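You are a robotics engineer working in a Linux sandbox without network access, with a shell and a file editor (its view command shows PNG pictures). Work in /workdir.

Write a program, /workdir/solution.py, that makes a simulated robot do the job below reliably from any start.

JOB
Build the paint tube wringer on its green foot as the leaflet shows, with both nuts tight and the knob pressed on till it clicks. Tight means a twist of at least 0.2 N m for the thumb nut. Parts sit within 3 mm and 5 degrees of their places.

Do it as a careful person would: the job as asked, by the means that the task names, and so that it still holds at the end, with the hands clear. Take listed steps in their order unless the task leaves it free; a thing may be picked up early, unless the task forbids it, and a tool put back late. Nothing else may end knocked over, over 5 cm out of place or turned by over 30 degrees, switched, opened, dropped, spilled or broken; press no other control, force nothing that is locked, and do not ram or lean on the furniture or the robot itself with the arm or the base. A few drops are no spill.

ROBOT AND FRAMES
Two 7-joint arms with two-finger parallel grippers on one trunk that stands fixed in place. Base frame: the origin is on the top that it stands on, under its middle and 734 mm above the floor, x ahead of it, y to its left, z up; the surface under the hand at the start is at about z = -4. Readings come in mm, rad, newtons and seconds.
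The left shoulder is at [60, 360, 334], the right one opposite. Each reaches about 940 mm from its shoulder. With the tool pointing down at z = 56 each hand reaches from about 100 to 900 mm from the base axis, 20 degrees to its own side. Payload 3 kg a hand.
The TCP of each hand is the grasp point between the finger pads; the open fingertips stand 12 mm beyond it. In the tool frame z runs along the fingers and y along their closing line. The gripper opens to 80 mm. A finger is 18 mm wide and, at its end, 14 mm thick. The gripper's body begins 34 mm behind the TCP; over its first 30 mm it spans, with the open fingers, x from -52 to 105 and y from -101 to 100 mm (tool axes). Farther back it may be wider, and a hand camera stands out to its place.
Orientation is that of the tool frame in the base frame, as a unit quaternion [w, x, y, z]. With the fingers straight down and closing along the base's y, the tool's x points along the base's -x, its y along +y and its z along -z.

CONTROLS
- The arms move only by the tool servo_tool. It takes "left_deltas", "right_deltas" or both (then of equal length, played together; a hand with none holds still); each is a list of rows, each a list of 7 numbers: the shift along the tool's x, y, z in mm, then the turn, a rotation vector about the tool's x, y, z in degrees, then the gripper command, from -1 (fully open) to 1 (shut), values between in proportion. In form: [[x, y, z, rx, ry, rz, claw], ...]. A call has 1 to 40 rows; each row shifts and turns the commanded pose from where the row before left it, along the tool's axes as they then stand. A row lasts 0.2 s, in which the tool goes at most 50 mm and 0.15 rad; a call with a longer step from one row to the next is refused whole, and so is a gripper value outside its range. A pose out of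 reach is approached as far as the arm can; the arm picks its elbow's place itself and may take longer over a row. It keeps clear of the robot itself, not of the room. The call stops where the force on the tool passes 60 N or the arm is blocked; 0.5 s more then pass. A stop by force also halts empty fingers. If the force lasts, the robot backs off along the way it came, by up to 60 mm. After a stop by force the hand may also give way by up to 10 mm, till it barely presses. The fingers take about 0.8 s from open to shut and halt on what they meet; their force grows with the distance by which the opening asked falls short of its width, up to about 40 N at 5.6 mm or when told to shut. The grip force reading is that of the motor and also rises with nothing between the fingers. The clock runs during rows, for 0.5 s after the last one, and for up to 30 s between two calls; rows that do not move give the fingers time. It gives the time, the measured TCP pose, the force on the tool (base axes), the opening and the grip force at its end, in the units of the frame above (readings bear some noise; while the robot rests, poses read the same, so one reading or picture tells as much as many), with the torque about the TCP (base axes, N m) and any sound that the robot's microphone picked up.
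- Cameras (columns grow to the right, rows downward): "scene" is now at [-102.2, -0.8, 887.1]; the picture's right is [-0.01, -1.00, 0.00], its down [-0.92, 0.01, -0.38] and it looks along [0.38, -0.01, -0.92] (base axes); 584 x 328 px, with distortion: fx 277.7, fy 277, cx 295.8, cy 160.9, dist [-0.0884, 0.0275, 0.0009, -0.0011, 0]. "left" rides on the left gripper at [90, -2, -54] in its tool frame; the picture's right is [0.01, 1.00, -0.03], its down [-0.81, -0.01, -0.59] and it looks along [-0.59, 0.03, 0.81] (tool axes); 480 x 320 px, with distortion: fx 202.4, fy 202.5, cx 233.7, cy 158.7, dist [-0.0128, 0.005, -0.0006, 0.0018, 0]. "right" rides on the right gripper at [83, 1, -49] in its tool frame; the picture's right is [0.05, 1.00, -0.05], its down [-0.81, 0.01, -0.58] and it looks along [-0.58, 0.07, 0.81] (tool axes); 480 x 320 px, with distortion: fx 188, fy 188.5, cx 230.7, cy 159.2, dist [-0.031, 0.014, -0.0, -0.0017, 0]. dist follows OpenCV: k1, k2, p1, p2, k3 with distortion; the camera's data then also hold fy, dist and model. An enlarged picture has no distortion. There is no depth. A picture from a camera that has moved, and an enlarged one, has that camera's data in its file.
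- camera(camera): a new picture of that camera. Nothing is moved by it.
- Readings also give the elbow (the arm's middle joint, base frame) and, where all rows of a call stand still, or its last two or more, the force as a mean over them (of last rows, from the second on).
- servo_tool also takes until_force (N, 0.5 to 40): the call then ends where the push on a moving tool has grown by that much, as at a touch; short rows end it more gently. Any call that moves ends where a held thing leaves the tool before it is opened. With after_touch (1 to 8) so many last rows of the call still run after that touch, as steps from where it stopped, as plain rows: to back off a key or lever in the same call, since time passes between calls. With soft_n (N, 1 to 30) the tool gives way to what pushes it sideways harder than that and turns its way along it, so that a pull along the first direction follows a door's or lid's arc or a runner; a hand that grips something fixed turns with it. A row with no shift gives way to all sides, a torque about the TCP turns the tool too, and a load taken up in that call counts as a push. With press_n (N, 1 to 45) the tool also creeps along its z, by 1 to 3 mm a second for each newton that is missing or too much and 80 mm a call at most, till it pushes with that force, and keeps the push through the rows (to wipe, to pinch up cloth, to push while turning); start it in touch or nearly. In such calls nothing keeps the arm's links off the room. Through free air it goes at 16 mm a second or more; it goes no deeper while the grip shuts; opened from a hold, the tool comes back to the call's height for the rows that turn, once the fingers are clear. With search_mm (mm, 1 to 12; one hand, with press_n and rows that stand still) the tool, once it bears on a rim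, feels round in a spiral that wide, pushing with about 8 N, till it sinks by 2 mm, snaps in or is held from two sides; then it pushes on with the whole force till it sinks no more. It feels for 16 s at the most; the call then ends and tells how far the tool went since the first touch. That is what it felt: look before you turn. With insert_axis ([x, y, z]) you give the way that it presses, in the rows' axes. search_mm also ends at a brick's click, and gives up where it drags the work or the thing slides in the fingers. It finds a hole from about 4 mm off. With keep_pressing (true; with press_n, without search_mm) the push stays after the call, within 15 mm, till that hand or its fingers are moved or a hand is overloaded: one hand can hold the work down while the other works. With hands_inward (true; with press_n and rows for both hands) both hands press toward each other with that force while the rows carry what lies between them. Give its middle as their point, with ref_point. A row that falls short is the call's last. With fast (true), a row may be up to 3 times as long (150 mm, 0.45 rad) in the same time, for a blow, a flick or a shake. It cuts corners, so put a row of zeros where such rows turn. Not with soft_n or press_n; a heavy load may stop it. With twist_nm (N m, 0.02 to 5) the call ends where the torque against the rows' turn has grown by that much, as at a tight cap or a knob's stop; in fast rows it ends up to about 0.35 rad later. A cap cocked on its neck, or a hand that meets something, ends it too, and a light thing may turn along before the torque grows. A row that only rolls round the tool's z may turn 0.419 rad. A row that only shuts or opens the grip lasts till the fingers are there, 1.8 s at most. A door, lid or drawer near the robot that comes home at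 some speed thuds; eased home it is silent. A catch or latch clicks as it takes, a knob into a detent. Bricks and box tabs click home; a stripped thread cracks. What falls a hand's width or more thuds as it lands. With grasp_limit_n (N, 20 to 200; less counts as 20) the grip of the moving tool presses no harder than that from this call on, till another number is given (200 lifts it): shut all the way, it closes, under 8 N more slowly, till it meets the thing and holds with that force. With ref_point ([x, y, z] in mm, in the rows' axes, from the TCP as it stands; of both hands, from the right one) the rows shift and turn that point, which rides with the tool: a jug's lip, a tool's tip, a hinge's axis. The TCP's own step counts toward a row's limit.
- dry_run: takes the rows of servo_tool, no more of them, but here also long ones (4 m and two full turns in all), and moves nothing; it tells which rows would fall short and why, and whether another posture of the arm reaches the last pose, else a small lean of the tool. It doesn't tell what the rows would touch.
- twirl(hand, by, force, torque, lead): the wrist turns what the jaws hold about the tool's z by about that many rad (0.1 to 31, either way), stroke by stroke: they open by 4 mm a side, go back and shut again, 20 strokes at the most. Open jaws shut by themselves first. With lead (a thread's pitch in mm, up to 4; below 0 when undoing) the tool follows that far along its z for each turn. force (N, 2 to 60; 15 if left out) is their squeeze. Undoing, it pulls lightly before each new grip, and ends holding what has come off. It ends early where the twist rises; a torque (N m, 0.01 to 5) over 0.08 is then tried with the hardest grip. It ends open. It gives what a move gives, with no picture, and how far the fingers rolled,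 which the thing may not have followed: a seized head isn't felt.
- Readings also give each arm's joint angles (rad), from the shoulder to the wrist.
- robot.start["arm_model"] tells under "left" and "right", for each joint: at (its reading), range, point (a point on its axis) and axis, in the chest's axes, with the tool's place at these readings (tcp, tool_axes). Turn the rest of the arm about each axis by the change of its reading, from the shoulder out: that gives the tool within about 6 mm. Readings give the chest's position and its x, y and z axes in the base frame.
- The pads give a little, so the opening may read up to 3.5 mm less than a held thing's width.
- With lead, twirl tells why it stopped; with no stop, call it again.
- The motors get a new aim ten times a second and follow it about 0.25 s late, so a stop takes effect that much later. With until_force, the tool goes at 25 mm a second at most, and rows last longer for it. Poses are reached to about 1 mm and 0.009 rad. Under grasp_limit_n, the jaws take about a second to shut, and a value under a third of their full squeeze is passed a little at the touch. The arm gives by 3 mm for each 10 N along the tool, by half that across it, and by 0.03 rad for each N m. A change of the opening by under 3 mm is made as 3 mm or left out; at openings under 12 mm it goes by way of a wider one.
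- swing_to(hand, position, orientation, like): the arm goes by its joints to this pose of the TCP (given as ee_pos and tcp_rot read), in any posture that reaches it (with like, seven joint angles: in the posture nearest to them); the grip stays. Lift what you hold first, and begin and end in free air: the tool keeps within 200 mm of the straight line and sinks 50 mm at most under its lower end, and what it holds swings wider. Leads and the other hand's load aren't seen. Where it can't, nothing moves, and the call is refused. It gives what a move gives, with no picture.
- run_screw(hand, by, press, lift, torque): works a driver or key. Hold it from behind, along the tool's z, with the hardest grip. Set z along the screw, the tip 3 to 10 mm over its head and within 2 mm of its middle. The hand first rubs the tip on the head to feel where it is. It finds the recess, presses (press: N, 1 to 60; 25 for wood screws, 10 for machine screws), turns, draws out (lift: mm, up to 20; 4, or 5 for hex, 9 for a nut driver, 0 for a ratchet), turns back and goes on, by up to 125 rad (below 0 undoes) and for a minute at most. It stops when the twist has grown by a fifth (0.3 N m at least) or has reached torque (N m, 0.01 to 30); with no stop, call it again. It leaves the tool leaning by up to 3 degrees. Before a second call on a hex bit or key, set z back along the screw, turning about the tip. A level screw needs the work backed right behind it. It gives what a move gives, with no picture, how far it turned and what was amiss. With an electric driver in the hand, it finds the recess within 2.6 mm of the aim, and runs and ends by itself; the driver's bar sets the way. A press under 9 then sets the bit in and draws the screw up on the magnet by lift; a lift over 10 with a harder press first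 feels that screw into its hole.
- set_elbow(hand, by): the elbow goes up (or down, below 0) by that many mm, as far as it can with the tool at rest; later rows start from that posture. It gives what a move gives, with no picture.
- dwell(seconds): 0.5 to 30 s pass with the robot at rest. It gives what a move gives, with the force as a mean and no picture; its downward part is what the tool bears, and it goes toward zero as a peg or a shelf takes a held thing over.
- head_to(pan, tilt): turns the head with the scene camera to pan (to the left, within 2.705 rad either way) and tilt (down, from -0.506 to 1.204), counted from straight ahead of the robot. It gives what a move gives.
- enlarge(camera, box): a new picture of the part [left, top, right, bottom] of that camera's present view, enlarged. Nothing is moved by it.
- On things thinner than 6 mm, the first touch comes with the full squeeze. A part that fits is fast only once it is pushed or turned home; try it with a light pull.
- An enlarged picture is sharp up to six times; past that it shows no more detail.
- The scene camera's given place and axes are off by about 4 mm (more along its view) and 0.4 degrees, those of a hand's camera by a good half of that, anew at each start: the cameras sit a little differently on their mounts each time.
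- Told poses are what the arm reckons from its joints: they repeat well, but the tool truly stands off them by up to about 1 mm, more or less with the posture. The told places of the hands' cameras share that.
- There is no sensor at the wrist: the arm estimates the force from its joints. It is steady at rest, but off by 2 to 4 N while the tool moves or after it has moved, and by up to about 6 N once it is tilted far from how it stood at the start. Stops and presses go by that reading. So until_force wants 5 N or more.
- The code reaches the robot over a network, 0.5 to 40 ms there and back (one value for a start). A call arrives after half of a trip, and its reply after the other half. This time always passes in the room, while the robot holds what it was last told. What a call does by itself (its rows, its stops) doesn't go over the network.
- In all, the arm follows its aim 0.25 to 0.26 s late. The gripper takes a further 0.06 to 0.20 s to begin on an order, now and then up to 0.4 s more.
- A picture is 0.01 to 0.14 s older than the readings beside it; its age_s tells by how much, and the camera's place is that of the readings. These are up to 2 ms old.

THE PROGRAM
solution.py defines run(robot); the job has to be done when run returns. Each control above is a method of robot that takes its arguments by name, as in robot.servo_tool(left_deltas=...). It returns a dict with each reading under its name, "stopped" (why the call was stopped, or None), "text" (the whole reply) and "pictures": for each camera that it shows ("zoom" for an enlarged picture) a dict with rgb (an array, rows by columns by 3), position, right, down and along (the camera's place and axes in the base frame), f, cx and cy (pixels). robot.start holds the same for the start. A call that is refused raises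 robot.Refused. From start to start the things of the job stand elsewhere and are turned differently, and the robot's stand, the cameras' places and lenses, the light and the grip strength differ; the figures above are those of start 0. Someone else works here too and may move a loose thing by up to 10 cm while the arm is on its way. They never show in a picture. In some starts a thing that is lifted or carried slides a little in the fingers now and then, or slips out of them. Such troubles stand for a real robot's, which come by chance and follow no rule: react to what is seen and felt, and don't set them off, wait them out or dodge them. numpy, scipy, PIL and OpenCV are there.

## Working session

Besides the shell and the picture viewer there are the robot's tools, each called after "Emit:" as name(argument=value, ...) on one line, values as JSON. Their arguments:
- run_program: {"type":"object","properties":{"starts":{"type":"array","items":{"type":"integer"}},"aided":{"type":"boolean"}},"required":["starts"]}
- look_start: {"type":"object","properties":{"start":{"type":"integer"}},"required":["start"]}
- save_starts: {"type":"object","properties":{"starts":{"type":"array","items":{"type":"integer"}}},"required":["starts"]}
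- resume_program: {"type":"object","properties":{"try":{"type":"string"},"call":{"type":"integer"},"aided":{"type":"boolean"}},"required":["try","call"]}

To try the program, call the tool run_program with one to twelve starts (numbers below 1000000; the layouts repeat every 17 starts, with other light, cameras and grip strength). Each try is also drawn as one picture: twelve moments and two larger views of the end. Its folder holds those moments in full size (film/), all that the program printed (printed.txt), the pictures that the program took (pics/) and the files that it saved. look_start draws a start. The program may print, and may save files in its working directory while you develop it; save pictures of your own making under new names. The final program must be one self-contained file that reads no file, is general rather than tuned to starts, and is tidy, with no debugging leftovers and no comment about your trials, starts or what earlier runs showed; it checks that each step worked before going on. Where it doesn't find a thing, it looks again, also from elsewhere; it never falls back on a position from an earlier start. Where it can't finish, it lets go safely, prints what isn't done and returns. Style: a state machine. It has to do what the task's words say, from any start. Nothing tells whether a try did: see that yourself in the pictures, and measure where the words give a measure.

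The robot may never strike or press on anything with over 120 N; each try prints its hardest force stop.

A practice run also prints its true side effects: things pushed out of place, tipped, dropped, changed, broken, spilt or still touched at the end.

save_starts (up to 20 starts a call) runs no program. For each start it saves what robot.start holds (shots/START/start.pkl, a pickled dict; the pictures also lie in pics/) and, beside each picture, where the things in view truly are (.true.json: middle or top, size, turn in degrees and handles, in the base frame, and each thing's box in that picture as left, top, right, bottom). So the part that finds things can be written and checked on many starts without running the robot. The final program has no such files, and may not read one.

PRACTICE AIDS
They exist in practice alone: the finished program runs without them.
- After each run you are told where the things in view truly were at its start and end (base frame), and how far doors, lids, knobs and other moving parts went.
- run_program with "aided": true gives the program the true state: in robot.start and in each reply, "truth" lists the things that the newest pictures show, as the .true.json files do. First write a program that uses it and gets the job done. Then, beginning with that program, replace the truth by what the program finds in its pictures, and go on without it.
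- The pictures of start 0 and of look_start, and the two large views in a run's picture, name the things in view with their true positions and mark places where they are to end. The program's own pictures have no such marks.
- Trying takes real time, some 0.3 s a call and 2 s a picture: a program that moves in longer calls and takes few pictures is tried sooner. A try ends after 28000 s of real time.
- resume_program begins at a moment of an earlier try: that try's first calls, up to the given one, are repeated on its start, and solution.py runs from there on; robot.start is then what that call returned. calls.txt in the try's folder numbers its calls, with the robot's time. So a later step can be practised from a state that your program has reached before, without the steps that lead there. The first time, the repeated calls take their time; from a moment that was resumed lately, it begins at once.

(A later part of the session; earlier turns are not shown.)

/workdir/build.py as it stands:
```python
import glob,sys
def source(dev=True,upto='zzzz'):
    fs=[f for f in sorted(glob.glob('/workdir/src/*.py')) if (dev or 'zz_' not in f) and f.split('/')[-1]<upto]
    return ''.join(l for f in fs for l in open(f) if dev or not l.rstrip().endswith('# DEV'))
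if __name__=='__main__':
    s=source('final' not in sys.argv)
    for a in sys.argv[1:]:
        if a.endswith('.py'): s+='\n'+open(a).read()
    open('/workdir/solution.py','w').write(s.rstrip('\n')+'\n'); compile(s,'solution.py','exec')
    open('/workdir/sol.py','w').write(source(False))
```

```bash
cd /workdir; ls; wc -l src/*.py
```

```text
__pycache__
build.py
data.py
dev.py
dimfit.py
ed.py
footba.pkl
lib0.py
mont.py
notes.py
pics
plantest.py
rs.sh
runs
scales.pkl
shots
sighttest.py
sol.py
solution.py
src
src_030
src_032
src_old
start0
t1.py
t2.py
t3.py
t4.py
t5.py
t6.py
t7.py
t8.py
t9.py
world.py
   230 src/a_geom.py
   192 src/b_parts.py
   197 src/c_vision.py
   105 src/e_arm.py
   167 src/f_robot.py
   125 src/g_room.py
   225 src/h_sight.py
   361 src/i_plan.py
   685 src/k_job.py
    65 src/zz_dev.py
  2352 total
```

```bash
cd /workdir; cat runs/035_start13/log.txt | cut -c1-220 | head -200
```

```text
[400 352s] choose
[400 353s] drag
   001 part bridge plate d [-1.7 18.3  5.4] [-0.1  0.3  9.3] sup 0.11/216 0.108
   002 scan_black knob [317.   23.6  10.9] [-72.5 -67.1 -72.6] sup 0.33/78 [0.28 0.  ]
   003 scan_black knob [354.3 -78.1  12.1] [ 67.  -71.   66.7] sup 0.36/163 [0.32 0.  ]
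   004 scan_green bridge plate [363.3 -16.4  -3.5] [-0.2 -0.5 -4.2] sup 0.83/235 [0.82 1.  ]
[413 382s] choose
[413 383s] approach bridge plate [363. -16.  -4.] right cost 0.7 lean 1
[418 388s] inspect
   005 part bridge plate d [0.6 0.8 0.3] [-0.1  0.5  0.1] sup 0.91/194 0.901
   006 scan_black knob [508.9 -43.9  21.1] [-69.7 -69.1 -69.6] sup 0.44/79 [0.32 0.  ]
   007 scan_black knob [330.7  45.   20.6] [  4.2 -89.    4.2] sup 0.35/97 [0.28 1.  ]
[422 390s] grasp
   008 near bridge plate d [-0.   0.1 -0.3] [ 0.2  0.  -0. ] sup 0.90/194 
[428 395s] carry
   009 held bridge plate d [-0.1  0.3  0.1] [0.1 0.2 0. ] sup 0.73/118 -0.414
[432 407s] align
   010 held bridge plate d [ 0.  -0.1 -0.6] [ 0.  -0.8  0.1] sup 0.68/119 -0.414
   011 foot foot d [0.2 1.  1. ] [ 0.2 -0.1  0. ] sup 0.77/162 0.00/0 
[437 416s] lower
   advanced 0.1 [-0.9 -1.3 -1.2]
   012 held bridge plate d [-0.3 -0.1  0.6] [ 0.2  0.1 -0. ] sup 0.71/114 -0.414
   lowered [-0.7 -0.5  0.7] [ 0.2 -0.1  0. ] [-0.9 -1.3 -1.2]
[440 432s] check
   013 foot foot d [0.2 0.5 0.4] [ 0.  -0.1  0. ] sup 0.74/321 0.91/122 
   014 check bridge plate d [-0.1 -0.2  0.7] [-0.1 -0.1 -0. ] sup 0.84/182 
[444 434s] accept
[444 434s] choose
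[444 434s] approach right thumb nut [ 549. -242.   -2.] right cost 3.6 lean 0
[447 437s] inspect
   015 part thumb nut d [-14.4  10.1   0.6] [ 0.1 -0.2  7.3] sup 0.05/71 0.049
   016 scan_brass thumb nut [ 521.3 -200.7   -0.3] [ 0.1  0.1 -5.2] sup 0.93/69 [0.93 1.  ]
Hitch: the thumb nut is not where it was.
[450 439s] recover
[451 439s] choose
[451 440s] approach right thumb nut [ 521. -201.   -0.] right cost 3.6 lean 0
[453 442s] inspect
   017 part thumb nut d [-0.1  0.4  0.4] [ 0.2 -0.  -1.2] sup 0.91/70 0.91
[455 442s] grasp
   018 near thumb nut d [-0.  -0.5 -0.7] [-0.3 -0.1  0.8] sup 0.93/70 
[461 447s] carry
   019 held thumb nut d [-0.3  0.5  0. ] [ 0.2 -0.1  0.1] sup 0.93/57 -1.388
[464 450s] align
   020 held thumb nut d [-0.5  0.2  0.5] [0.1 0.1 0.9] sup 0.86/55 -2.088
   021 foot foot d [-0.9 -0.   0.6] [0.  0.1 0. ] sup 0.90/291 0.81/46 
[469 453s] start_nut
   STOP servo_tool stopped in row 6 (right hand): the force on the tool changed by as much as was asked; the commanded pose now lies on the row's line, as far along as the tool got
   advanced 17.2 [0.  0.  0.8]
   STOP servo_tool stopped in row 2 (right hand): it sank and bears again, or is held from two sides; the commanded pose is now the measured one
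   felt 8.567988143710124 [-1.2 -1.  -1.2]
   022 held thumb nut d [ 0.2  0.  -0.3] [ 0.  -0.   1.1] sup 0.92/55 -2.088
[473 460s] tighten
   023 foot foot d [-0.6 -0.2  0.6] [-0.   0.1  0. ] sup 0.87/262 0.59/16 
   twirl ['fingers rolled: 16.057'] 44.5
   at [-0.41  0.32 -2.22] [  0.62  -0.46 -20.42]
   twirl ['fingers rolled: 15.708'] 42.6
   at [-0.31  0.32 -1.32] [ 0.75 -0.28 -0.47]
   STOP twirl the twist at the wrist rose to the torque asked for
   twirl ['fingers rolled: 11.502'] 41.3
   at [-0.81 -0.58 -2.02] [ 0.86  0.09 94.34]
[487 632s] check
   024 foot foot d [-0.2  0.6  0.6] [ 0.  -0.1  0.1] sup 0.83/305 0.86/98 
   025 check thumb nut d [ 0.2 -0.   0.1] [-0.1  0.   0.5] sup 0.65/60 
[491 634s] accept
[491 634s] choose
[491 635s] approach left thumb nut [165.  27.  -1.] right cost 5.4 lean 0
[494 638s] inspect
   026 part thumb nut d [-0.4  0.5  0.5] [0.3 0.  0.1] sup 0.96/70 0.956
[496 639s] grasp
   027 near thumb nut d [ 0.3 -0.   0.6] [-0.1 -0.4  0.4] sup 0.90/70 
[502 644s] carry
   028 held thumb nut d [-0.5  0.4 -0.8] [0.5 0.1 0.4] sup 0.89/57 -1.388
[504 647s] align
   029 held thumb nut d [ 0.3  0.3 -0.2] [0.2 0.1 0.3] sup 0.94/58 -1.388
   030 foot foot d [-0.6  0.4  0.3] [ 0.  -0.1  0. ] sup 0.64/211 0.89/39 
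[509 650s] start_nut
   STOP servo_tool stopped in row 10 (right hand): the force on the tool changed by as much as was asked; the commanded pose now lies on the row's line, as far along as the tool got
   advanced 8.2 [-0.4  1.8  0.2]
   031 held thumb nut d [0.1 0.1 0.2] [0.2 0.1 0.7] sup 0.92/58 -1.588
[512 653s] tighten
   032 foot foot d [-0.6  0.6  0.5] [ 0.1 -0.1  0. ] sup 0.64/204 0.59/16 
   twirl ['fingers rolled: 19.897'] 41.6
   at [-0.09  0.12 -2.82] [  0.14  -0.55 119.31]
   twirl ['fingers rolled: 15.708'] 41.6
   at [-0.09 -0.18 -2.42] [ 0.59 -0.35 -0.35]
   STOP twirl the twist at the wrist rose to the torque asked for
   twirl ['fingers rolled: 7.924'] 41.6
   at [ 0.11 -0.78 -1.62] [  0.02   1.2  140.47]
[526 806s] check
   033 foot foot d [0.  0.3 0.6] [-0.1 -0.1 -0. ] sup 0.92/200 0.53/36 
   034 check thumb nut d [ 0.  -0.   0.7] [0.1 0.  0.6] sup 0.73/71 
[530 808s] accept
[530 808s] choose
[530 809s] approach knob [ 317. -236.   20.] left cost 3.3 lean 15
[537 816s] inspect
   035 part knob d [ -8.7 -19.9   0.8] [ 0.9 -0.3  4.8] sup 0.84/164 0.75
[539 817s] grasp
   036 near knob d [0.1 0.2 0.4] [ 0.1 -0.  -0.2] sup 0.78/174 
[546 822s] carry
   037 held knob d [0.1 1.2 2. ] [-0.6  0.2  0.1] sup 0.85/139 -0.457
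[548 825s] align
   038 held knob d [ 0.  -0.1 -0.1] [4.3 0.1 1.1] sup 0.95/145 -0.457
   039 foot foot d [-0.4 -0.3 -0.2] [-0.  -0.   0.1] sup 0.65/73 0.71/70 
[553 828s] press_knob
   STOP servo_tool stopped in row 36 (left hand): the force on the tool changed by as much as was asked; the commanded pose now lies on the row's line, as far along as the tool got
   advanced 19.6 [-0.7  0.7  0.4]
   STOP servo_tool stopped in row 2 (left hand): it sank and bears again, or is held from two sides; the commanded pose is now the measured one
   felt 1.5393695003059515 [-1.1 -0.8  0.5] False
   STOP servo_tool stopped in row 11 (left hand): the force on the tool changed by as much as was asked; the commanded pose now lies on the row's line, as far along as the tool got
    heard: snap
   advanced 0.4 [-0.4  0.2 -1. ]
[559 856s] check
   040 foot foot d [-0.4 -0.5 -0.5] [0. 0. 0.] sup 0.32/18 0.22/16 
   041 check knob d [-0.2 -1.8  0.5] [0.6 0.  0.2] sup 1.03/63 
[563 858s] accept
[563 858s] choose
[563 858s] finish
The wringer is built.
```

```bash
cd /workdir; python3 build.py; cat src/k_job.py | head -400
```

```text
# ---------------------------------------------------------------------------------------- the job

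PARTS_WITHIN = 570.0    # of the foot
MOST_HITCHES = 24       # for one part
EASY = 8.0              # a plan that costs less than this needs no detour
MOST_SHIFTS = 6         # of parts to free spots, for one part
ROLLER_CLEAR = 17.0     # a block this far over its place is clear of the roller under it
DITHER = (0.0, 0.0, 1.3, -1.3)      # sideways, for each try at a seat with the same grip


class Hitch(Exception):
    """A step did not work out. By its weight it counts toward giving up."""

    def __init__(self, text, weight=1.0):
        super().__init__(text)
        self.weight = weight


class Job:
    """The state machine. Each state is a method that returns the next one; a hitch leads to `recover`."""

    def __init__(self, robot):
        self.robot = robot
        self.room = Room([Hand(robot, name) for name in HANDS])
        self.head = None
        self.hand = self.room.hands[0]
        self.plan = self.thing = None
        self.seat = None            # where the thing is to go; None while it is only being put aside
        self.onward = None          # plans the way there
        self.reach = None           # the straight approach at hand
        self.target = None          # the thing's pose at the end of it
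        self.grip = None            # the thing's pose in the tool frame, while it is held
        self.first_view = None      # of the thing, from the start of the approach
        self.is_fast = False        # the nut's twist has been felt, or the knob's click heard
        self.way_back = None        # where the tool is in the open again, while it is close to things
        self.last_seen = None       # where a missing thing was
        self.failed = None          # the state in which the latest hitch came
        self.hitches = self.misses = self.shifts = 0

    def run(self, state):
        while state:
            trace(self, state)  # DEV
            try:
                state = state()
            except (Hitch, self.robot.Refused) as hitch:
                print(f"Hitch: {hitch}.")
                self.hitches += getattr(hitch, "weight", 1.0)
                self.failed = self.failed if state == self.recover else state
                state = self.recover if self.hitches <= MOST_HITCHES else self.give_up

    # ---- states that find the kit

    def prepare(self):
        self.robot.head_to(pan=0.0, tilt=1.0)
        self.head = Camera(self.robot, "scene", self.robot.camera(camera="scene")["pictures"]["scene"])
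        for hand in self.room.hands:
            hand.move(nudged(hand.aim, max(400 - hand.pose[2, 3], 0) * Z), 200)
            self.park(hand)
            hand.rest()
            hand.handicap = 0.0 if hand.calibrate() else 6.0
            print('   handicap', hand.handicap, ps(hand.camera.error))  # DEV
        return self.seek_foot

    def seek_foot(self):
        room = self.room
        for swivel in (PARKED[0], -1.6):
            for hand in room.hands:
                hand.parked = np.array([swivel, *PARKED[1:]])
                self.park(hand)
            room.foot = find_foot(room, self.head.look, Overview(room, self.head.look()))
            if room.foot:
                break
        else:
            raise Hitch("the green foot is not to be seen")
        for hand in room.hands:
            in_the_way = hand.side * room.foot.place[1] > 190
            hand.parked = np.array([-1.6, *PARKED[1:]]) if in_the_way else PARKED
            self.park(hand)
        room.leaflet = find_leaflet(room, self.head.look)
        return self.measure_foot

    def measure_foot(self):
        """Measures the foot from several sides. How far it seems to sink as the hand rises tells the kit's scale."""
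        room, foot = self.room, self.room.foot
        eyes, poses = [], []
        seeds = [nudged(foot.pose, up * Z, angle * DEG * Z) for up in (-8, -4, 0, 4, 8) for angle in (-2, 0, 2)]
        for hand in self.vantages(foot.place + 40 * Z, 220):
            low = hand.look(foot.corners(), 12)
            if not hand.move(nudged(hand.aim, 100 * Z), 150):
                continue
            views = [low, hand.look(foot.corners(), 12)]
            found = [match(foot, view, [seeds], 20, doubts(8, 1.5)) for view in views]
            for view, (_, pose) in zip(views, found): note('foot', Thing(FOOT, pose, foot.scale), [view], old=foot.pose)  # DEV
            if all(score > LEAST_SUPPORT for score, _ in found):
                eyes += [view.eye for view in views]
                poses += [pose for _, pose in found]
            if len(eyes) == 6:
                break
        if not eyes:
            raise Hitch("the foot could not be measured")
        eyes, rays = np.array(eyes), np.array(poses)[:, :3, 3] - eyes
        risen, sunk = eyes[1::2] - eyes[::2], rays[::2] - rays[1::2]
        growth = np.sum(risen * sunk) / np.sum(sunk * sunk)
        yaw = np.mean([turn_between(foot.pose, pose)[2] for pose in poses])
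        print('   scales', (1000 * foot.scale * np.sum(risen * sunk, 1) / np.sum(sunk * sunk, 1)), *(eyes + growth * rays)[::2])  # DEV
        room.scale = foot.scale * growth
        place = (eyes + growth * rays)[::2].mean(0)
        room.foot = Thing(FOOT, nudged(foot.pose, place - foot.place, yaw * Z), room.scale)
        room.table = room.foot.bottom(room.foot.pose)
        return self.true_up_head

    def true_up_head(self):
        """Finds the head camera's error from where it sees the foot."""
        head, foot = self.head, self.room.foot
        self.park_both()
        view = head.look(foot.corners(), 25)
        view = view.behind(self.room.blockers(view.eye, foot))
        score, pose = match(foot, view, [[foot.pose]], 20, doubts((5, 5, 0), 0))
        note('head', Thing(FOOT, pose, foot.scale), [view], self.room.table, foot.pose)  # DEV
        if score > LEAST_SUPPORT:
            head.error = inverse(head.told) @ foot.pose @ inverse(pose) @ head.told @ head.error
        return self.survey

    def survey(self):
        """Looks for the parts from the head."""
        room = self.room
        self.park_both()
        room.clutter = []
        for ahead, left in itertools.product((130, -130), (260, -260)):
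            middle = room.foot.place + (ahead, left, 0)
            overview = Overview(room, self.head.look([middle - (150, 340, 0), middle + (150, 340, 0)]))
            overview.keep_within(room.foot.place, PARTS_WITHIN)
            overview.leave_out(room.decoys)
            scan(room, self.head.look, overview)
            room.clutter += overview.clutter()
        return self.search if room.missing() else self.choose

    def search(self):
        """Looks for the missing parts with the hands, first where the head can't see."""
        room, eye = self.room, self.head.told[:3, 3]
        grid = room.grid(PARTS_WITHIN, 40)
        grid = grid[gaps(grid[:, None] + 15 * Z, room.stand + room.leaflet) > -10]
        odds = np.where(in_sight(eye, grid, room.blockers(eye), 15), 0.1, 1.0)
        odds /= 1 + (np.linalg.norm(grid - room.foot.place, axis=1) / 450) ** 8
        if self.last_seen is not None:
            odds += 9 * (np.linalg.norm(grid[:, :2] - self.last_seen[:2], axis=1) < 150)
        while room.missing() and odds.any():
            near = np.linalg.norm(grid[:, None] - grid, axis=2) < 150
            best = np.argmax(near @ odds * (odds > 0))
            if any(self.vantages(grid[best], 300, (20, 36))):
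                view = self.scan_around(grid[best], 280)
                odds[view.behind(room.blockers(view.eye)).shows(grid, 20) & near[best]] = 0
            odds[np.linalg.norm(grid - grid[best], axis=1) < 60] = 0
        kind = room.open_seats()[0].kind
        if not room.loose(kind):
            room.decoys = []
            raise Hitch(f"no {kind.name} is to be found", weight=7)
        return self.choose

    # ---- states that fetch a part

    def choose(self):
        """Plans the next part's way to its seat. Parts that are or will be hard to get at go to a free spot first."""
        room = self.room
        if not room.open_seats():
            return self.finish
        seat = room.open_seats()[0]
        things = room.loose(seat.kind)
        if not things:
            return self.survey
        for thing in room.loose():
            if not thing.may_wait and distance(thing.pose, room.foot.pose) < 200:
                thing.may_wait = True
                later, its_seat = room.at_turn_of(thing)
                direct = self.plan_mounting(later, [thing], its_seat, EASY)
                if self.adopt_detour(later, [thing], its_seat, direct):
                    return self.approach
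        direct = self.plan_mounting(room, things, seat)
        if not direct:
            things += [other for other in room.loose() if other not in things
                       and any(distance(other.pose, thing.pose) < 110 for thing in things)]
        if self.adopt_detour(room, things, seat, direct):
            return self.approach
        if not direct:
            return self.drag if self.failed == self.reconsider else self.reconsider
        self.adopt(direct, seat, self.mounting(seat))
        return self.approach

    def reconsider(self):
        """Takes a close look at parts that seem out of every hand's reach."""
        kind = self.room.open_seats()[0].kind
        for hand in self.room.hands:
            hand.barred = []
        for thing in self.room.loose(kind):
            if thing in self.room.things and any(self.vantages(thing.place, 200)):
                self.look_round(thing)
        raise Hitch(f"no hand can get at the {kind.name}", weight=2)

    def drag(self):
        """Slides a part that can't be grasped into the open, with the shut fingers pressing on it."""
        room = self.room
        self.thing = thing = room.loose(room.open_seats()[0].kind)[0]
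        step = Planner(room, self.hand, thing).slide_out()
        if step is None:
            raise Hitch(f"the {thing.kind.name} is shut in")
        hand, reach = self.bring_best_hand(Planner.dragging, step)
        hand.set_jaws(0)
        self.way_back = reach.start
        self.move(nudged(reach.pose, 8 * unit(reach.way_out)), 50)
        hand.move(nudged(reach.pose, -8 * unit(reach.way_out)), 10, until_force=5)
        hand.move(nudged(hand.aim, step), 30, press_n=8)
        thing.pose = nudged(thing.pose, (hand.pose - reach.pose)[:3, 3] * (1, 1, 0))
        hand.aim, self.way_back = hand.pose, nudged(hand.pose, reach.way_out)
        self.back_out()
        hand.set_jaws(WIDE_OPEN)
        self.failed, thing.failed_grasps, thing.way = None, [], None
        self.look_round(thing)
        return self.choose

    def approach(self):
        plan, hand = self.plan, self.plan.hand
        self.take_turn(hand)
        self.thing.failed_grasps.append((hand, plan.reach.pose))
        self.go_to(plan.reach)
        hand.set_jaws(plan.grasp.opening)
        return self.inspect

    def inspect(self):
        """Measures the thing and its neighbours from close by, as any of them may have been moved."""
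        hand, thing = self.hand, self.thing
        self.first_view = self.look_round(thing)
        if not self.first_view:
            raise Hitch(f"the {thing.kind.name} is not where it was")
        reach = Planner(self.room, hand, thing).picking(self.plan.grasp)
        if not reach or distance(reach.start, hand.pose) > 40 or angle_between(reach.start, hand.pose) > 20 * DEG:
            if not self.hitches:
                thing.failed_grasps.pop()
            raise Hitch(f"the {thing.kind.name} needs another grasp")
        self.reach, self.way_back = reach, hand.aim
        return self.grasp

    def grasp(self):
        hand, thing, grasp = self.hand, self.thing, self.plan.grasp
        if distance(self.reach.start, hand.pose) > 6:
            self.move(self.reach.start, 70)
        self.move(nudged(self.reach.pose, 24 * unit(self.reach.way_out)), 70)
        view = self.look_at(thing, 6)
        old = thing.pose  # DEV
        seeds = nearer_and_farther(thing.pose, self.first_view)
        _, thing.pose = best_fit(thing.shape, seeds, [self.first_view, view], doubts(3, (1, 1, 3)), reach=2.0)
        note('near', thing, [view], old=old)  # DEV
        if support(thing.shape, thing.pose, [view], slack=0.5) < 0.35:
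            raise Hitch(f"the {thing.kind.name} has moved")
        self.move(thing.pose @ inverse(grasp.before), 25, until_force=10)
        hand.set_jaws(0)
        if not -3.5 < hand.width - grasp.width < 2.5:
            hand.set_jaws(grasp.opening)
            raise Hitch(f"the jaws missed the {thing.kind.name}")
        self.grip, self.misses, self.is_fast = inverse(hand.pose) @ hand.aim @ grasp.after, 0, False
        self.way_back = nudged(hand.aim, self.reach.way_out)
        if thing.way is None:
            self.move(nudged(hand.aim, 5 * Z), 25)
        thing.way = None
        self.back_out()
        return self.carry

    def carry(self):
        self.measure_grip()
        self.reach = self.onward(Planner(self.room, self.hand, self.thing), self.grip, self.plan.grasp.width)
        if not self.reach or (self.seat and self.misses >= len(DITHER)):
            self.seat, self.onward = None, self.setting_down(self.thing)
            self.hand.handicap += self.misses / 2
            raise Hitch(f"the {self.thing.kind.name} has to be taken anew")
        self.target = self.reach.pose @ self.grip
        self.go_to(self.reach)
        return self.align if self.seat else self.set_down

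    def set_down(self):
        hand, thing = self.hand, self.thing
        self.measure_grip()
        self.way_back = hand.aim
        height = thing.bottom(thing.pose) - self.room.table
        self.move(nudged(hand.aim, (18 - height) * Z), 70)
        hand.move(nudged(hand.aim, -18.5 * Z), 15, until_force=6)
        self.release()
        self.back_out()
        self.shifts += 1
        thing.failed_grasps = []
        if not relocate(self.room, thing, hand.look):
            self.lose(thing)
        return self.choose

    # ---- states that fit a part

    def align(self):
        """Lines the thing up with its seat, both seen by the same camera from the same place."""
        room, hand, seat = self.room, self.hand, self.seat
        hand.rest()
        self.measure_grip()
        dither = DITHER[self.misses] * unit(np.cross(hand.pose[:3, 1], room.way(seat)))
        self.target = self.thing.turned_like(self.foot_error() @ nudged(self.target, dither), self.thing.pose)
        end = self.target @ inverse(self.grip)
        if Planner(room, hand, self.thing).tool_gap([end], hand.width) < -2:
            self.miss("has slid in the fingers")
        self.way_back = nudged(end, self.reach.way_out)
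        if not hand.move(nudged(end, self.reach.way_out - (HOVER - 5) * room.way(seat)), 40):
            self.miss("could not be lined up")
        return {NUT: self.start_nut, KNOB: self.press_knob}.get(seat.kind, self.lower)

    def lower(self):
        """Lowers the thing into its seat, or so far down the posts that it slides the rest of the way.

        Once on the posts, a block is borne outward, so that it passes the roller's end.
        """
        seat, thing, goal = self.seat, self.thing, self.room.goal(self.seat)
        if seat.may_slide and self.work_down(max(ROLLER_CLEAR - (self.target - goal)[2, 3], 0)):
            outward = 1.1 * unit((goal[:3, 3] - self.room.foot.place) * (1, 1, 0))
            self.target = nudged(self.target, outward)
            self.hand.move(nudged(self.hand.aim, outward))
            self.work_down(0)
        elif not seat.may_slide:
            self.work_down(0)
        self.measure_grip()
        print('   lowered', ps(inverse(self.target) @ self.thing.pose), self.hand.force)  # DEV
        height = np.clip(thing.place[2], goal[2, 3], goal[2, 3] + seat.may_slide * self.room.scale)
        if not thing.is_near(nudged(self.target, (height - self.target[2, 3]) * Z), 4.5, 6):
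            self.miss("caught on its way down")
        self.release()
        return self.check

    def start_nut(self):
        """Lowers the nut over its stud as far as the thread."""
        self.advance(2, 8, 6)
        if self.short_of_target() > 9 and self.jaws_hold():
            self.hand.feel_in(-Z, 5)
            print('   felt', self.short_of_target(), self.hand.force)  # DEV
        self.measure_grip()
        if self.short_of_target() > 10:
            self.miss("did not go over its stud")
        self.release()
        return self.tighten

    def tighten(self):
        """Screws the nut down. One that went tight before it was down is first backed off."""
        self.back_out()
        hand, reach = self.bring_best_hand(Planner.twirling, self.seat)
        hand.set_jaws(NUT_OPENING)
        pose, self.way_back = self.foot_error() @ reach.pose, reach.start
        for angle in [-10] * self.is_fast + [31] * 5:
            self.move(pose, 25, until_force=12)
            stop = hand.twirl(angle, 15 + self.hitches)
            print('   at', hand.pose[:3, 3] - pose[:3, 3], turn_between(pose, hand.pose) / DEG)  # DEV
            pose = nudged(pose, rotation=turn_between(pose, hand.pose) * Z)
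            self.way_back = nudged(pose, reach.way_out)
            hand.set_jaws(NUT_OPENING)
            if stop and angle > 0:
                break
        twist = re.search(r"(\d+\.\d+) N m", stop or "")
        self.is_fast = float(twist[1]) >= LEAST_TORQUE if twist else "torque asked for" in (stop or "")
        return self.check

    def press_knob(self):
        hand = self.hand
        hand.clicked = False
        self.advance(8, 8, 8)
        if self.jaws_hold():
            hand.feel_in(-self.room.way(self.seat), 10)
        print('   felt', self.short_of_target(), hand.force, hand.clicked)  # DEV
        for speed in (8, 16):
            if not hand.clicked and self.short_of_target() < 12 and self.jaws_hold():
                hand.move(hand.pose)
                self.advance(-16, speed, 40)
        if not hand.clicked:
            self.miss("did not click home")
        self.is_fast = True
        hand.move(hand.pose)
        self.release()
        return self.check

    def check(self):
        """Sees that the thing sits in its place, from other sides too if it doesn't seem to."""
        thing, goal, sightings = self.thing, self.room.goal(self.seat), []
        self.back_out()
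        thing.pose = goal
        for _ in itertools.chain([self.hand], itertools.islice(self.vantages(goal[:3, 3], 200, (50, 36)), 4)):
            score, pose = self.see_seated(self.seat.travel * self.room.scale if sightings else 10)
            sightings.append((score, pose))
            if score > LEAST_SUPPORT and thing.is_near(pose, 2.8, 4.5):
                if self.is_fast or thing.kind not in (NUT, KNOB):
                    return self.accept
                break
        thing.support, thing.pose = best_of(sightings)
        return self.reject

    def accept(self):
        self.thing.seat, self.failed = self.seat, None
        self.hitches = self.shifts = 0
        for hand in self.room.hands:
```

```bash
cd /workdir; sed -n 401,700p src/k_job.py; cat src/zz_dev.py
```

```text
            hand.barred = []
        return self.choose

    def reject(self):
        """The thing counts as loose again, or as missing."""
        self.thing.way, self.thing.failed_grasps = self.room.way(self.seat), []
        if self.thing.support < LEAST_SUPPORT:
            self.lose(self.thing)
        raise Hitch(f"the {self.seat.name} is not fast in its place")

    # ---- states that end the job or deal with a hitch

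    def recover(self):
        """Draws the hand back into the open and tells where to take the job up again."""
        self.back_out()
        self.hand.rest()
        if self.failed == self.measure_foot:
            return self.seek_foot
        if self.failed in (self.prepare, self.seek_foot, self.true_up_head, self.tighten, self.check):
            return self.failed
        if self.failed == self.reject and self.thing in self.room.loose(NUT):
            return self.tighten
        if self.grip is None:
            return self.choose
        if self.jaws_hold():
            return self.carry
        self.grip = None
        self.hand.set_jaws(self.plan.grasp.width)
        if self.failed in (self.lower, self.start_nut, self.press_knob):
            return self.check
        self.lose(self.thing)
        return self.survey

    def finish(self):
        self.park_both()
        print("The wringer is built.")

    def give_up(self):
        for step in (self.back_out, self.put_aside, self.put_straight_down, self.park_both):
            with contextlib.suppress(Hitch, self.robot.Refused):
                step()
        print("Not done:", ", ".join(seat.name for seat in self.room.open_seats()) or "parking the arms")

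    # ---- planning steps

    def mounting(self, seat):
        return functools.partial(Planner.mounting, seat=seat)

    def setting_down(self, thing):
        spots = free_spots(self.room, thing, self.head.told[:3, 3])
        return functools.partial(Planner.setting_down, spots=spots[:3 + int(self.hitches / 2)])

    def least_gap(self):
        """How close to things a planned hand may come; closer once the easier ways have failed."""
        return 1.5 if self.hitches < 3 else 0.4

    def plan_mounting(self, room, things, seat, enough=0.0):
        return best_plan(room, things, self.mounting(seat), self.least_gap(), enough)

    def adopt_detour(self, room, things, seat, direct):
        """Adopts a plan to put one of the things on a free spot, if that is clearly easier than the direct plan."""
        if (direct and direct.cost < EASY) or self.shifts >= MOST_SHIFTS:
            return False
        for thing in things:
            onward = self.setting_down(thing)
            first = best_plan(self.room, [thing], onward, self.least_gap())
            if first and direct:
                after, moved = room.with_moved(thing, first.onward.pose @ first.grasp.after)
                second = self.plan_mounting(after, [moved], seat, first.cost)
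                if not second or max(first.cost, second.cost) + 5 > direct.cost:
                    continue
            if first:
                self.adopt(first, None, onward)
                return True
        return False

    def adopt(self, plan, seat, onward):
        self.plan, self.thing, self.seat, self.onward = plan, plan.thing, seat, onward

    # ---- seeing steps

    def vantages(self, place, *how):
        """Takes each hand in turn to different sides from which to look at the place, the easiest first."""
        found = [(hand, reach) for hand in self.room.hands for reach in Planner(self.room, hand).lookouts(place, *how)]
        done, failures = [], 0
        for hand, reach in sorted(found, key=lambda pair: pair[0].burden + pair[1].cost):
            side = unit((reach.pose @ hand.mount)[:2, 3] - place[:2])
            if failures < 4 and all(side @ other < 0.3 for by, other in done if by is hand):
                self.take_turn(hand)
                try:
                    self.go_to(reach)
                except Hitch:
                    failures += 1
                    continue
                hand.set_jaws(WIDE_OPEN)
                done.append((hand, side))
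                yield hand

    def look_at(self, thing, margin, points=None):
        view = self.hand.look(thing.corners() if points is None else points, margin)
        return view.behind(self.room.blockers(view.eye, thing))

    def sees(self, thing):
        camera = self.hand.camera
        eye = camera.told[:3, 3]
        return all(map(camera.covers, thing.corners())) and in_sight(
            eye, thing.corners(), self.room.blockers(eye, thing) + self.hand.in_view()).mean() > 0.7

    def look_round(self, thing):
        """Brings the scene near the thing up to date; gives the view of the thing, or None if it is gone."""
        room, views = self.room, {}
        for other in room.loose():
            if other is thing or (distance(other.pose, thing.pose) < 110 + other.radius and self.sees(other)):
                views[other] = relocate(room, other, self.hand.look)
                if not views[other]:
                    self.lose(other)
                    room.decoys += other.solids() if other.support < GOOD_SUPPORT else []
        self.scan_around(thing.place, 170)
        return views[thing] if thing in room.things else None

    def scan_around(self, place, radius):
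        overview = Overview(self.room, self.hand.look())
        overview.leave_out(self.hand.in_view())
        overview.keep_within(place, radius)
        scan(self.room, self.hand.look, overview)
        return overview.view

    def lose(self, thing):
        self.room.things.remove(thing)
        self.last_seen = thing.place

    def jaws_hold(self):
        return self.hand.width > 0.4 * self.plan.grasp.width

    def feel_hold(self):
        if not self.jaws_hold():
            raise Hitch(f"the {self.thing.kind.name} slipped out of the fingers", weight=0.5)

    def measure_grip(self):
        """Sees how the thing sits in the fingers. If that can't be made out, the grip is taken to be as it was."""
        hand, thing = self.hand, self.thing
        thing.pose = hand.pose @ self.grip
        self.feel_hold()
        view = self.look_at(thing, 12)
        score, pose = locate_held(thing, hand.pose, view)
        note('held', Thing(thing.kind, pose, thing.scale), [view], hand.width - self.plan.grasp.width, thing.pose)  # DEV
        if score > 0.8 * LEAST_SUPPORT:
            thing.pose, self.grip = pose, inverse(hand.pose) @ pose

    def see_seated(self, span):
        """The best sighting of the thing in its seat, or up to that far out of it, or the wrong way round."""
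        thing, way, error = self.thing, self.room.way(self.seat), self.foot_error()
        view = self.look_at(thing, 15, np.vstack([thing.corners(), thing.corners() + span * way]))
        seated, doubt = error @ self.room.goal(self.seat), doubts(0.4 + 2 * np.abs(way), 1)
        seeds = [nudged(seated, out * way) @ turn(flip * X) for out in np.arange(0, span, 2) for flip in (0, math.pi)]
        seeds = slide(thing.shape, seeds, view, 1, normal=view.pose[:3, 2], count=5)
        score, pose = best_fit(thing.shape, seeds, [view], doubt, reach=2.0)
        score, pose = best_of([best_fit(thing.shape, [seated], [view], doubt, reach=2.0), (score - 0.08, pose)])
        note('check', Thing(thing.kind, pose, thing.scale), [view], old=seated)  # DEV
        return score, inverse(error) @ pose

    def foot_error(self):
        """The shift and turn by which this hand, from where it is, sees the seat's mouth off its known place."""
        room, foot = self.room, self.room.foot
        mouth = nudged(room.goal(self.seat), self.seat.travel * room.scale * room.way(self.seat))
        views = [self.look_at(foot, 5), self.look_at(foot, 35, [room.goal(self.seat)[:3, 3], mouth[:3, 3]])]
        seen, _ = fit(foot.shape, foot.pose, views, doubts(1.0, 0.2), 2.0)
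        note('foot', Thing(FOOT, seen, foot.scale), views, old=foot.pose)  # DEV
        if support(foot.shape, seen, views) < LEAST_SUPPORT:
            return np.eye(4)
        step = apply(seen @ inverse(foot.pose), mouth[:3, 3]) - mouth[:3, 3]
        return nudged(mouth, step, turn_between(foot.pose, seen) * Z) @ inverse(mouth)

    def short_of_target(self):
        return ((self.hand.pose @ self.grip)[:3, 3] - self.target[:3, 3]) @ self.room.way(self.seat)

    # ---- moving steps

    def move(self, pose, speed, **options):
        if not self.hand.move(pose, speed, **options):
            raise Hitch("the hand was stopped on its way")

    def miss(self, how):
        self.misses += 1
        raise Hitch(f"the {self.seat.name} {how}")

    def advance(self, short, speed, force):
        """Moves the held thing till it is that far short of its target, or meets that force."""
        step = (short - self.short_of_target()) * self.room.way(self.seat)
        self.hand.move(nudged(self.hand.aim, step), speed, until_force=force)
        print('   advanced', round(self.short_of_target(), 1), self.hand.force)  # DEV

    def work_down(self, short):
        """Advances the held thing, with a second try if it catches; tells whether it came that far."""
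        self.advance(short - 0.7, 15, 12)
        if self.short_of_target() > short + 3 and self.jaws_hold():
            if self.seat.may_slide or self.short_of_target() > 26:
                self.straighten()
            else:
                self.hand.feel_in(-Z, 7)
            self.advance(short - 0.7, 15, 12)
        return self.short_of_target() < short + 3

    def straighten(self):
        """Eases the held thing back a little and brings it in line with its target again."""
        way = self.room.way(self.seat)
        self.hand.move(nudged(self.hand.aim, 5 * way), 25)
        self.measure_grip()
        self.hand.move(nudged(self.target, self.short_of_target() * way) @ inverse(self.grip), 10, until_force=12)

    def release(self):
        self.thing.pose, self.grip = self.hand.pose @ self.grip, None
        self.hand.set_jaws(self.plan.grasp.width + JAW_PLAY)
        self.way_back = nudged(self.hand.aim, self.reach.way_out)

    def back_out(self):
        pose, self.way_back = self.way_back, None
        if pose is not None and not self.hand.move(pose, 70):
            self.move(pose, 40)

    def put_aside(self):
        if self.grip is not None:
            self.seat, self.onward = None, self.setting_down(self.thing)
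            self.carry()
            self.set_down()

    def put_straight_down(self):
        hand, start = self.hand, self.hand.aim
        if self.grip is not None and self.jaws_hold():
            height = self.thing.bottom(hand.pose @ self.grip) - self.room.table
            hand.move(nudged(start, -height * Z), 25, until_force=8)
            hand.set_jaws(hand.width + JAW_PLAY)
            hand.move(start, 50)
        self.grip = None

    def bring_best_hand(self, find_reach, *details):
        """Takes the hand that has the easiest reach to the thing to the start of it; gives both."""
        ways = [(hand, find_reach(Planner(self.room, hand, self.thing), *details)) for hand in self.room.hands]
        ways = [(hand, reach) for hand, reach in ways if reach]
        if not ways:
            raise Hitch(f"no hand has room over the {self.thing.kind.name}", weight=2)
        hand, reach = min(ways, key=lambda way: way[1].cost + way[0].burden + 2 * (way[0] is not self.hand))
        self.take_turn(hand)
        self.go_to(reach)
        return hand, reach

    def go_to(self, reach):
        hand = self.hand
        if distance(hand.pose, reach.start) < 15 and angle_between(hand.pose, reach.start) < 10 * DEG:
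            self.move(reach.start, 70)
        else:
            self.travel(hand, reach.posture, reach.start)

    def take_turn(self, hand):
        """Makes this the working hand, with the other one out of its way."""
        self.park(self.room.other(hand))
        self.hand = hand

    def park(self, hand):
        if np.abs(hand.posture - hand.parked).max() > 0.2:
            self.travel(hand, hand.parked)

    def park_both(self):
        self.park(self.hand)
        self.park(self.room.other(self.hand))

    def travel(self, hand, posture, pose=None):
        grip = self.grip if hand is self.hand else None
        route = Planner(self.room, hand, None if grip is None else self.thing).route(posture, grip)
        if route is None:
            hand.barred += [] if pose is None else [posture]
            raise Hitch("there is no free way for the arm")
        for stop in route:
            arrived = hand.swing(stop, pose if stop is route[-1] else None)
            if grip is not None:
                self.thing.pose = hand.pose @ grip
                self.feel_hold()
            if not arrived:
                hand.barred += [] if pose is None and stop is route[-1] else [stop]
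                raise Hitch("the arm did not go the planned way")


def run(robot):
    job = Job(robot)
    job.run(job.prepare)


import sys,time,pickle,os; sys.path.insert(0,'/workdir')
np.set_printoptions(precision=2,suppress=True,linewidth=200)
ps=lambda P:'%s %s'%(P[:3,3].round(1),Rotation.from_matrix(P[:3,:3]).as_rotvec(degrees=True).round(1))
COUNT=[0,0]
OUT=['.',True]
def note(tag,thing,views,extra=None,old=None):
    COUNT[0]+=1; pose=thing.pose
    if old is not None: old=thing.turned_like(old,pose)
    if OUT[1]: print('   %03d %s %s'%(COUNT[0],tag,thing.kind.name),ps(pose) if old is None else 'd %s %s'%((pose[:3,3]-old[:3,3]).round(1),(turn_between(old,pose)/DEG).round(1)),'sup',*['%.2f/%d'%(support(thing.shape,pose,[v]),len(v.trace(thing.shape,pose)[0])) for v in views],'' if extra is None else np.round(extra,3),flush=True)
    if OUT[0]=='.': pickle.dump(dict(tag=tag,kind=[k for k,v in globals().items() if v is thing.kind][0],pose=pose,scale=thing.scale,old=old,extra=extra,views=[dict(png=cv2.imencode('.png',v.rgb)[1],f=v.f,cx=v.centre[0],cy=v.centre[1],pose=v.pose,blockers=[(isinstance(b,Ball),b.pose,b.half,b.is_round) for b in v.blockers]) for v in views]),open('n%03d.pkl'%COUNT[0],'wb'))
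    for i,v in enumerate(views):
        im=np.uint8(np.clip(v.rgb[...,::-1]*max(1,110/v.rgb.mean()),0,255)).copy()
        for u in v.trace(thing.shape,pose)[1]: cv2.circle(im,tuple(np.round(u*8).astype(int).tolist()),4,(0,255,0),-1,cv2.LINE_AA,3)
        cv2.imwrite(OUT[0]+'/d%03d_%s%d.jpg'%(COUNT[0],tag,i),im)
class Proxy:
    def __init__(s,r): s.__dict__['r']=r
    def __getattr__(s,n):
        a=getattr(s.r,n)
        if n in('start','Refused'): return a
        def f(**k):
            COUNT[1]+=1
            try: r=a(**k)
            except s.r.Refused as e: print('   REFUSED',n,e); raise
            s.__dict__['last']=r
            if r.get('stopped'): print('   STOP',n,r['stopped'])
            for l in r['text'].split('\n'):
                if 'sound' in l or 'heard' in l: print('   ',l)
            return r
        return f
def save(job,state):
    class P(pickle.Pickler):
        def persistent_id(s,o):
            if isinstance(o,Proxy): return 'robot'
            if isinstance(o,Seat): return 'SEATS[%d]'%SEATS.index(o)
            if isinstance(o,Kind): return [k for k,v in globals().items() if v is o][0]
            if getattr(o,'__qualname__','').startswith('Planner.'): return o.__qualname__
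            if isinstance(o,type) and globals().get(o.__name__) is o: return o.__name__
    P(open('job%04d.pkl'%COUNT[1],'wb')).dump((job,state.__name__))
def restore(path,robot):
    class U(pickle.Unpickler):
        def persistent_load(s,k): return robot if k=='robot' else eval(k)
    job,name=U(open(path,'rb')).load(); return job,getattr(job,name)
def trace(job,state):
    n=state.__name__
    print('[%d %.0fs] %s'%(COUNT[1],time.time()-T0,n),*([job.seat.name if job.seat else 'ASIDE '+job.thing.kind.name,job.thing.place.round(),job.plan.hand.name,'cost %.1f lean %.0f'%(job.plan.cost,lean_of(job.plan.reach.pose)/DEG)] if n=='approach' else []),flush=True)
    if n in('choose','align','tighten','survey','recover','check'):
        v=job.first_view; job.first_view=None; save(job,state); job.first_view=v
T0=time.time()
def run(robot):
    rb=Proxy(robot)
    if 'RESUME' in globals():
        job,state=restore(RESUME,rb); COUNT[1]=int(RESUME[-8:-4])
    else: job=Job(rb); state=job.prepare
    try: job.run(state)
    except Exception:
        import traceback; traceback.print_exc(file=sys.stdout); LOG.append('CRASH '+traceback.format_exc()[-500:])
    open('log.txt','w').write(''.join(BUF)); _print('%.0fs %d calls;'%(time.time()-T0,COUNT[1]),' | '.join('%s x%d'%(g[0],len(g)) if len(g)>1 else g[0] for g in (list(g) for _,g in itertools.groupby(LOG,lambda l:l.split('] ')[-1])))[-900:])
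import builtins,io
_print=builtins.print; BUF=[]; LOG=[]
def print(*a,**k):
    if __name__=='devsol': return _print(*a,**k)
    f=io.StringIO(); _print(*a,file=f); t=f.getvalue(); BUF.append(t); open('log.txt','a').write(t)
    if t.startswith(('Hitch','Not done','The wr')) or 'ASIDE' in t: LOG.append('[%d] '%COUNT[1]+t.strip().replace('Hitch: ',''))
```

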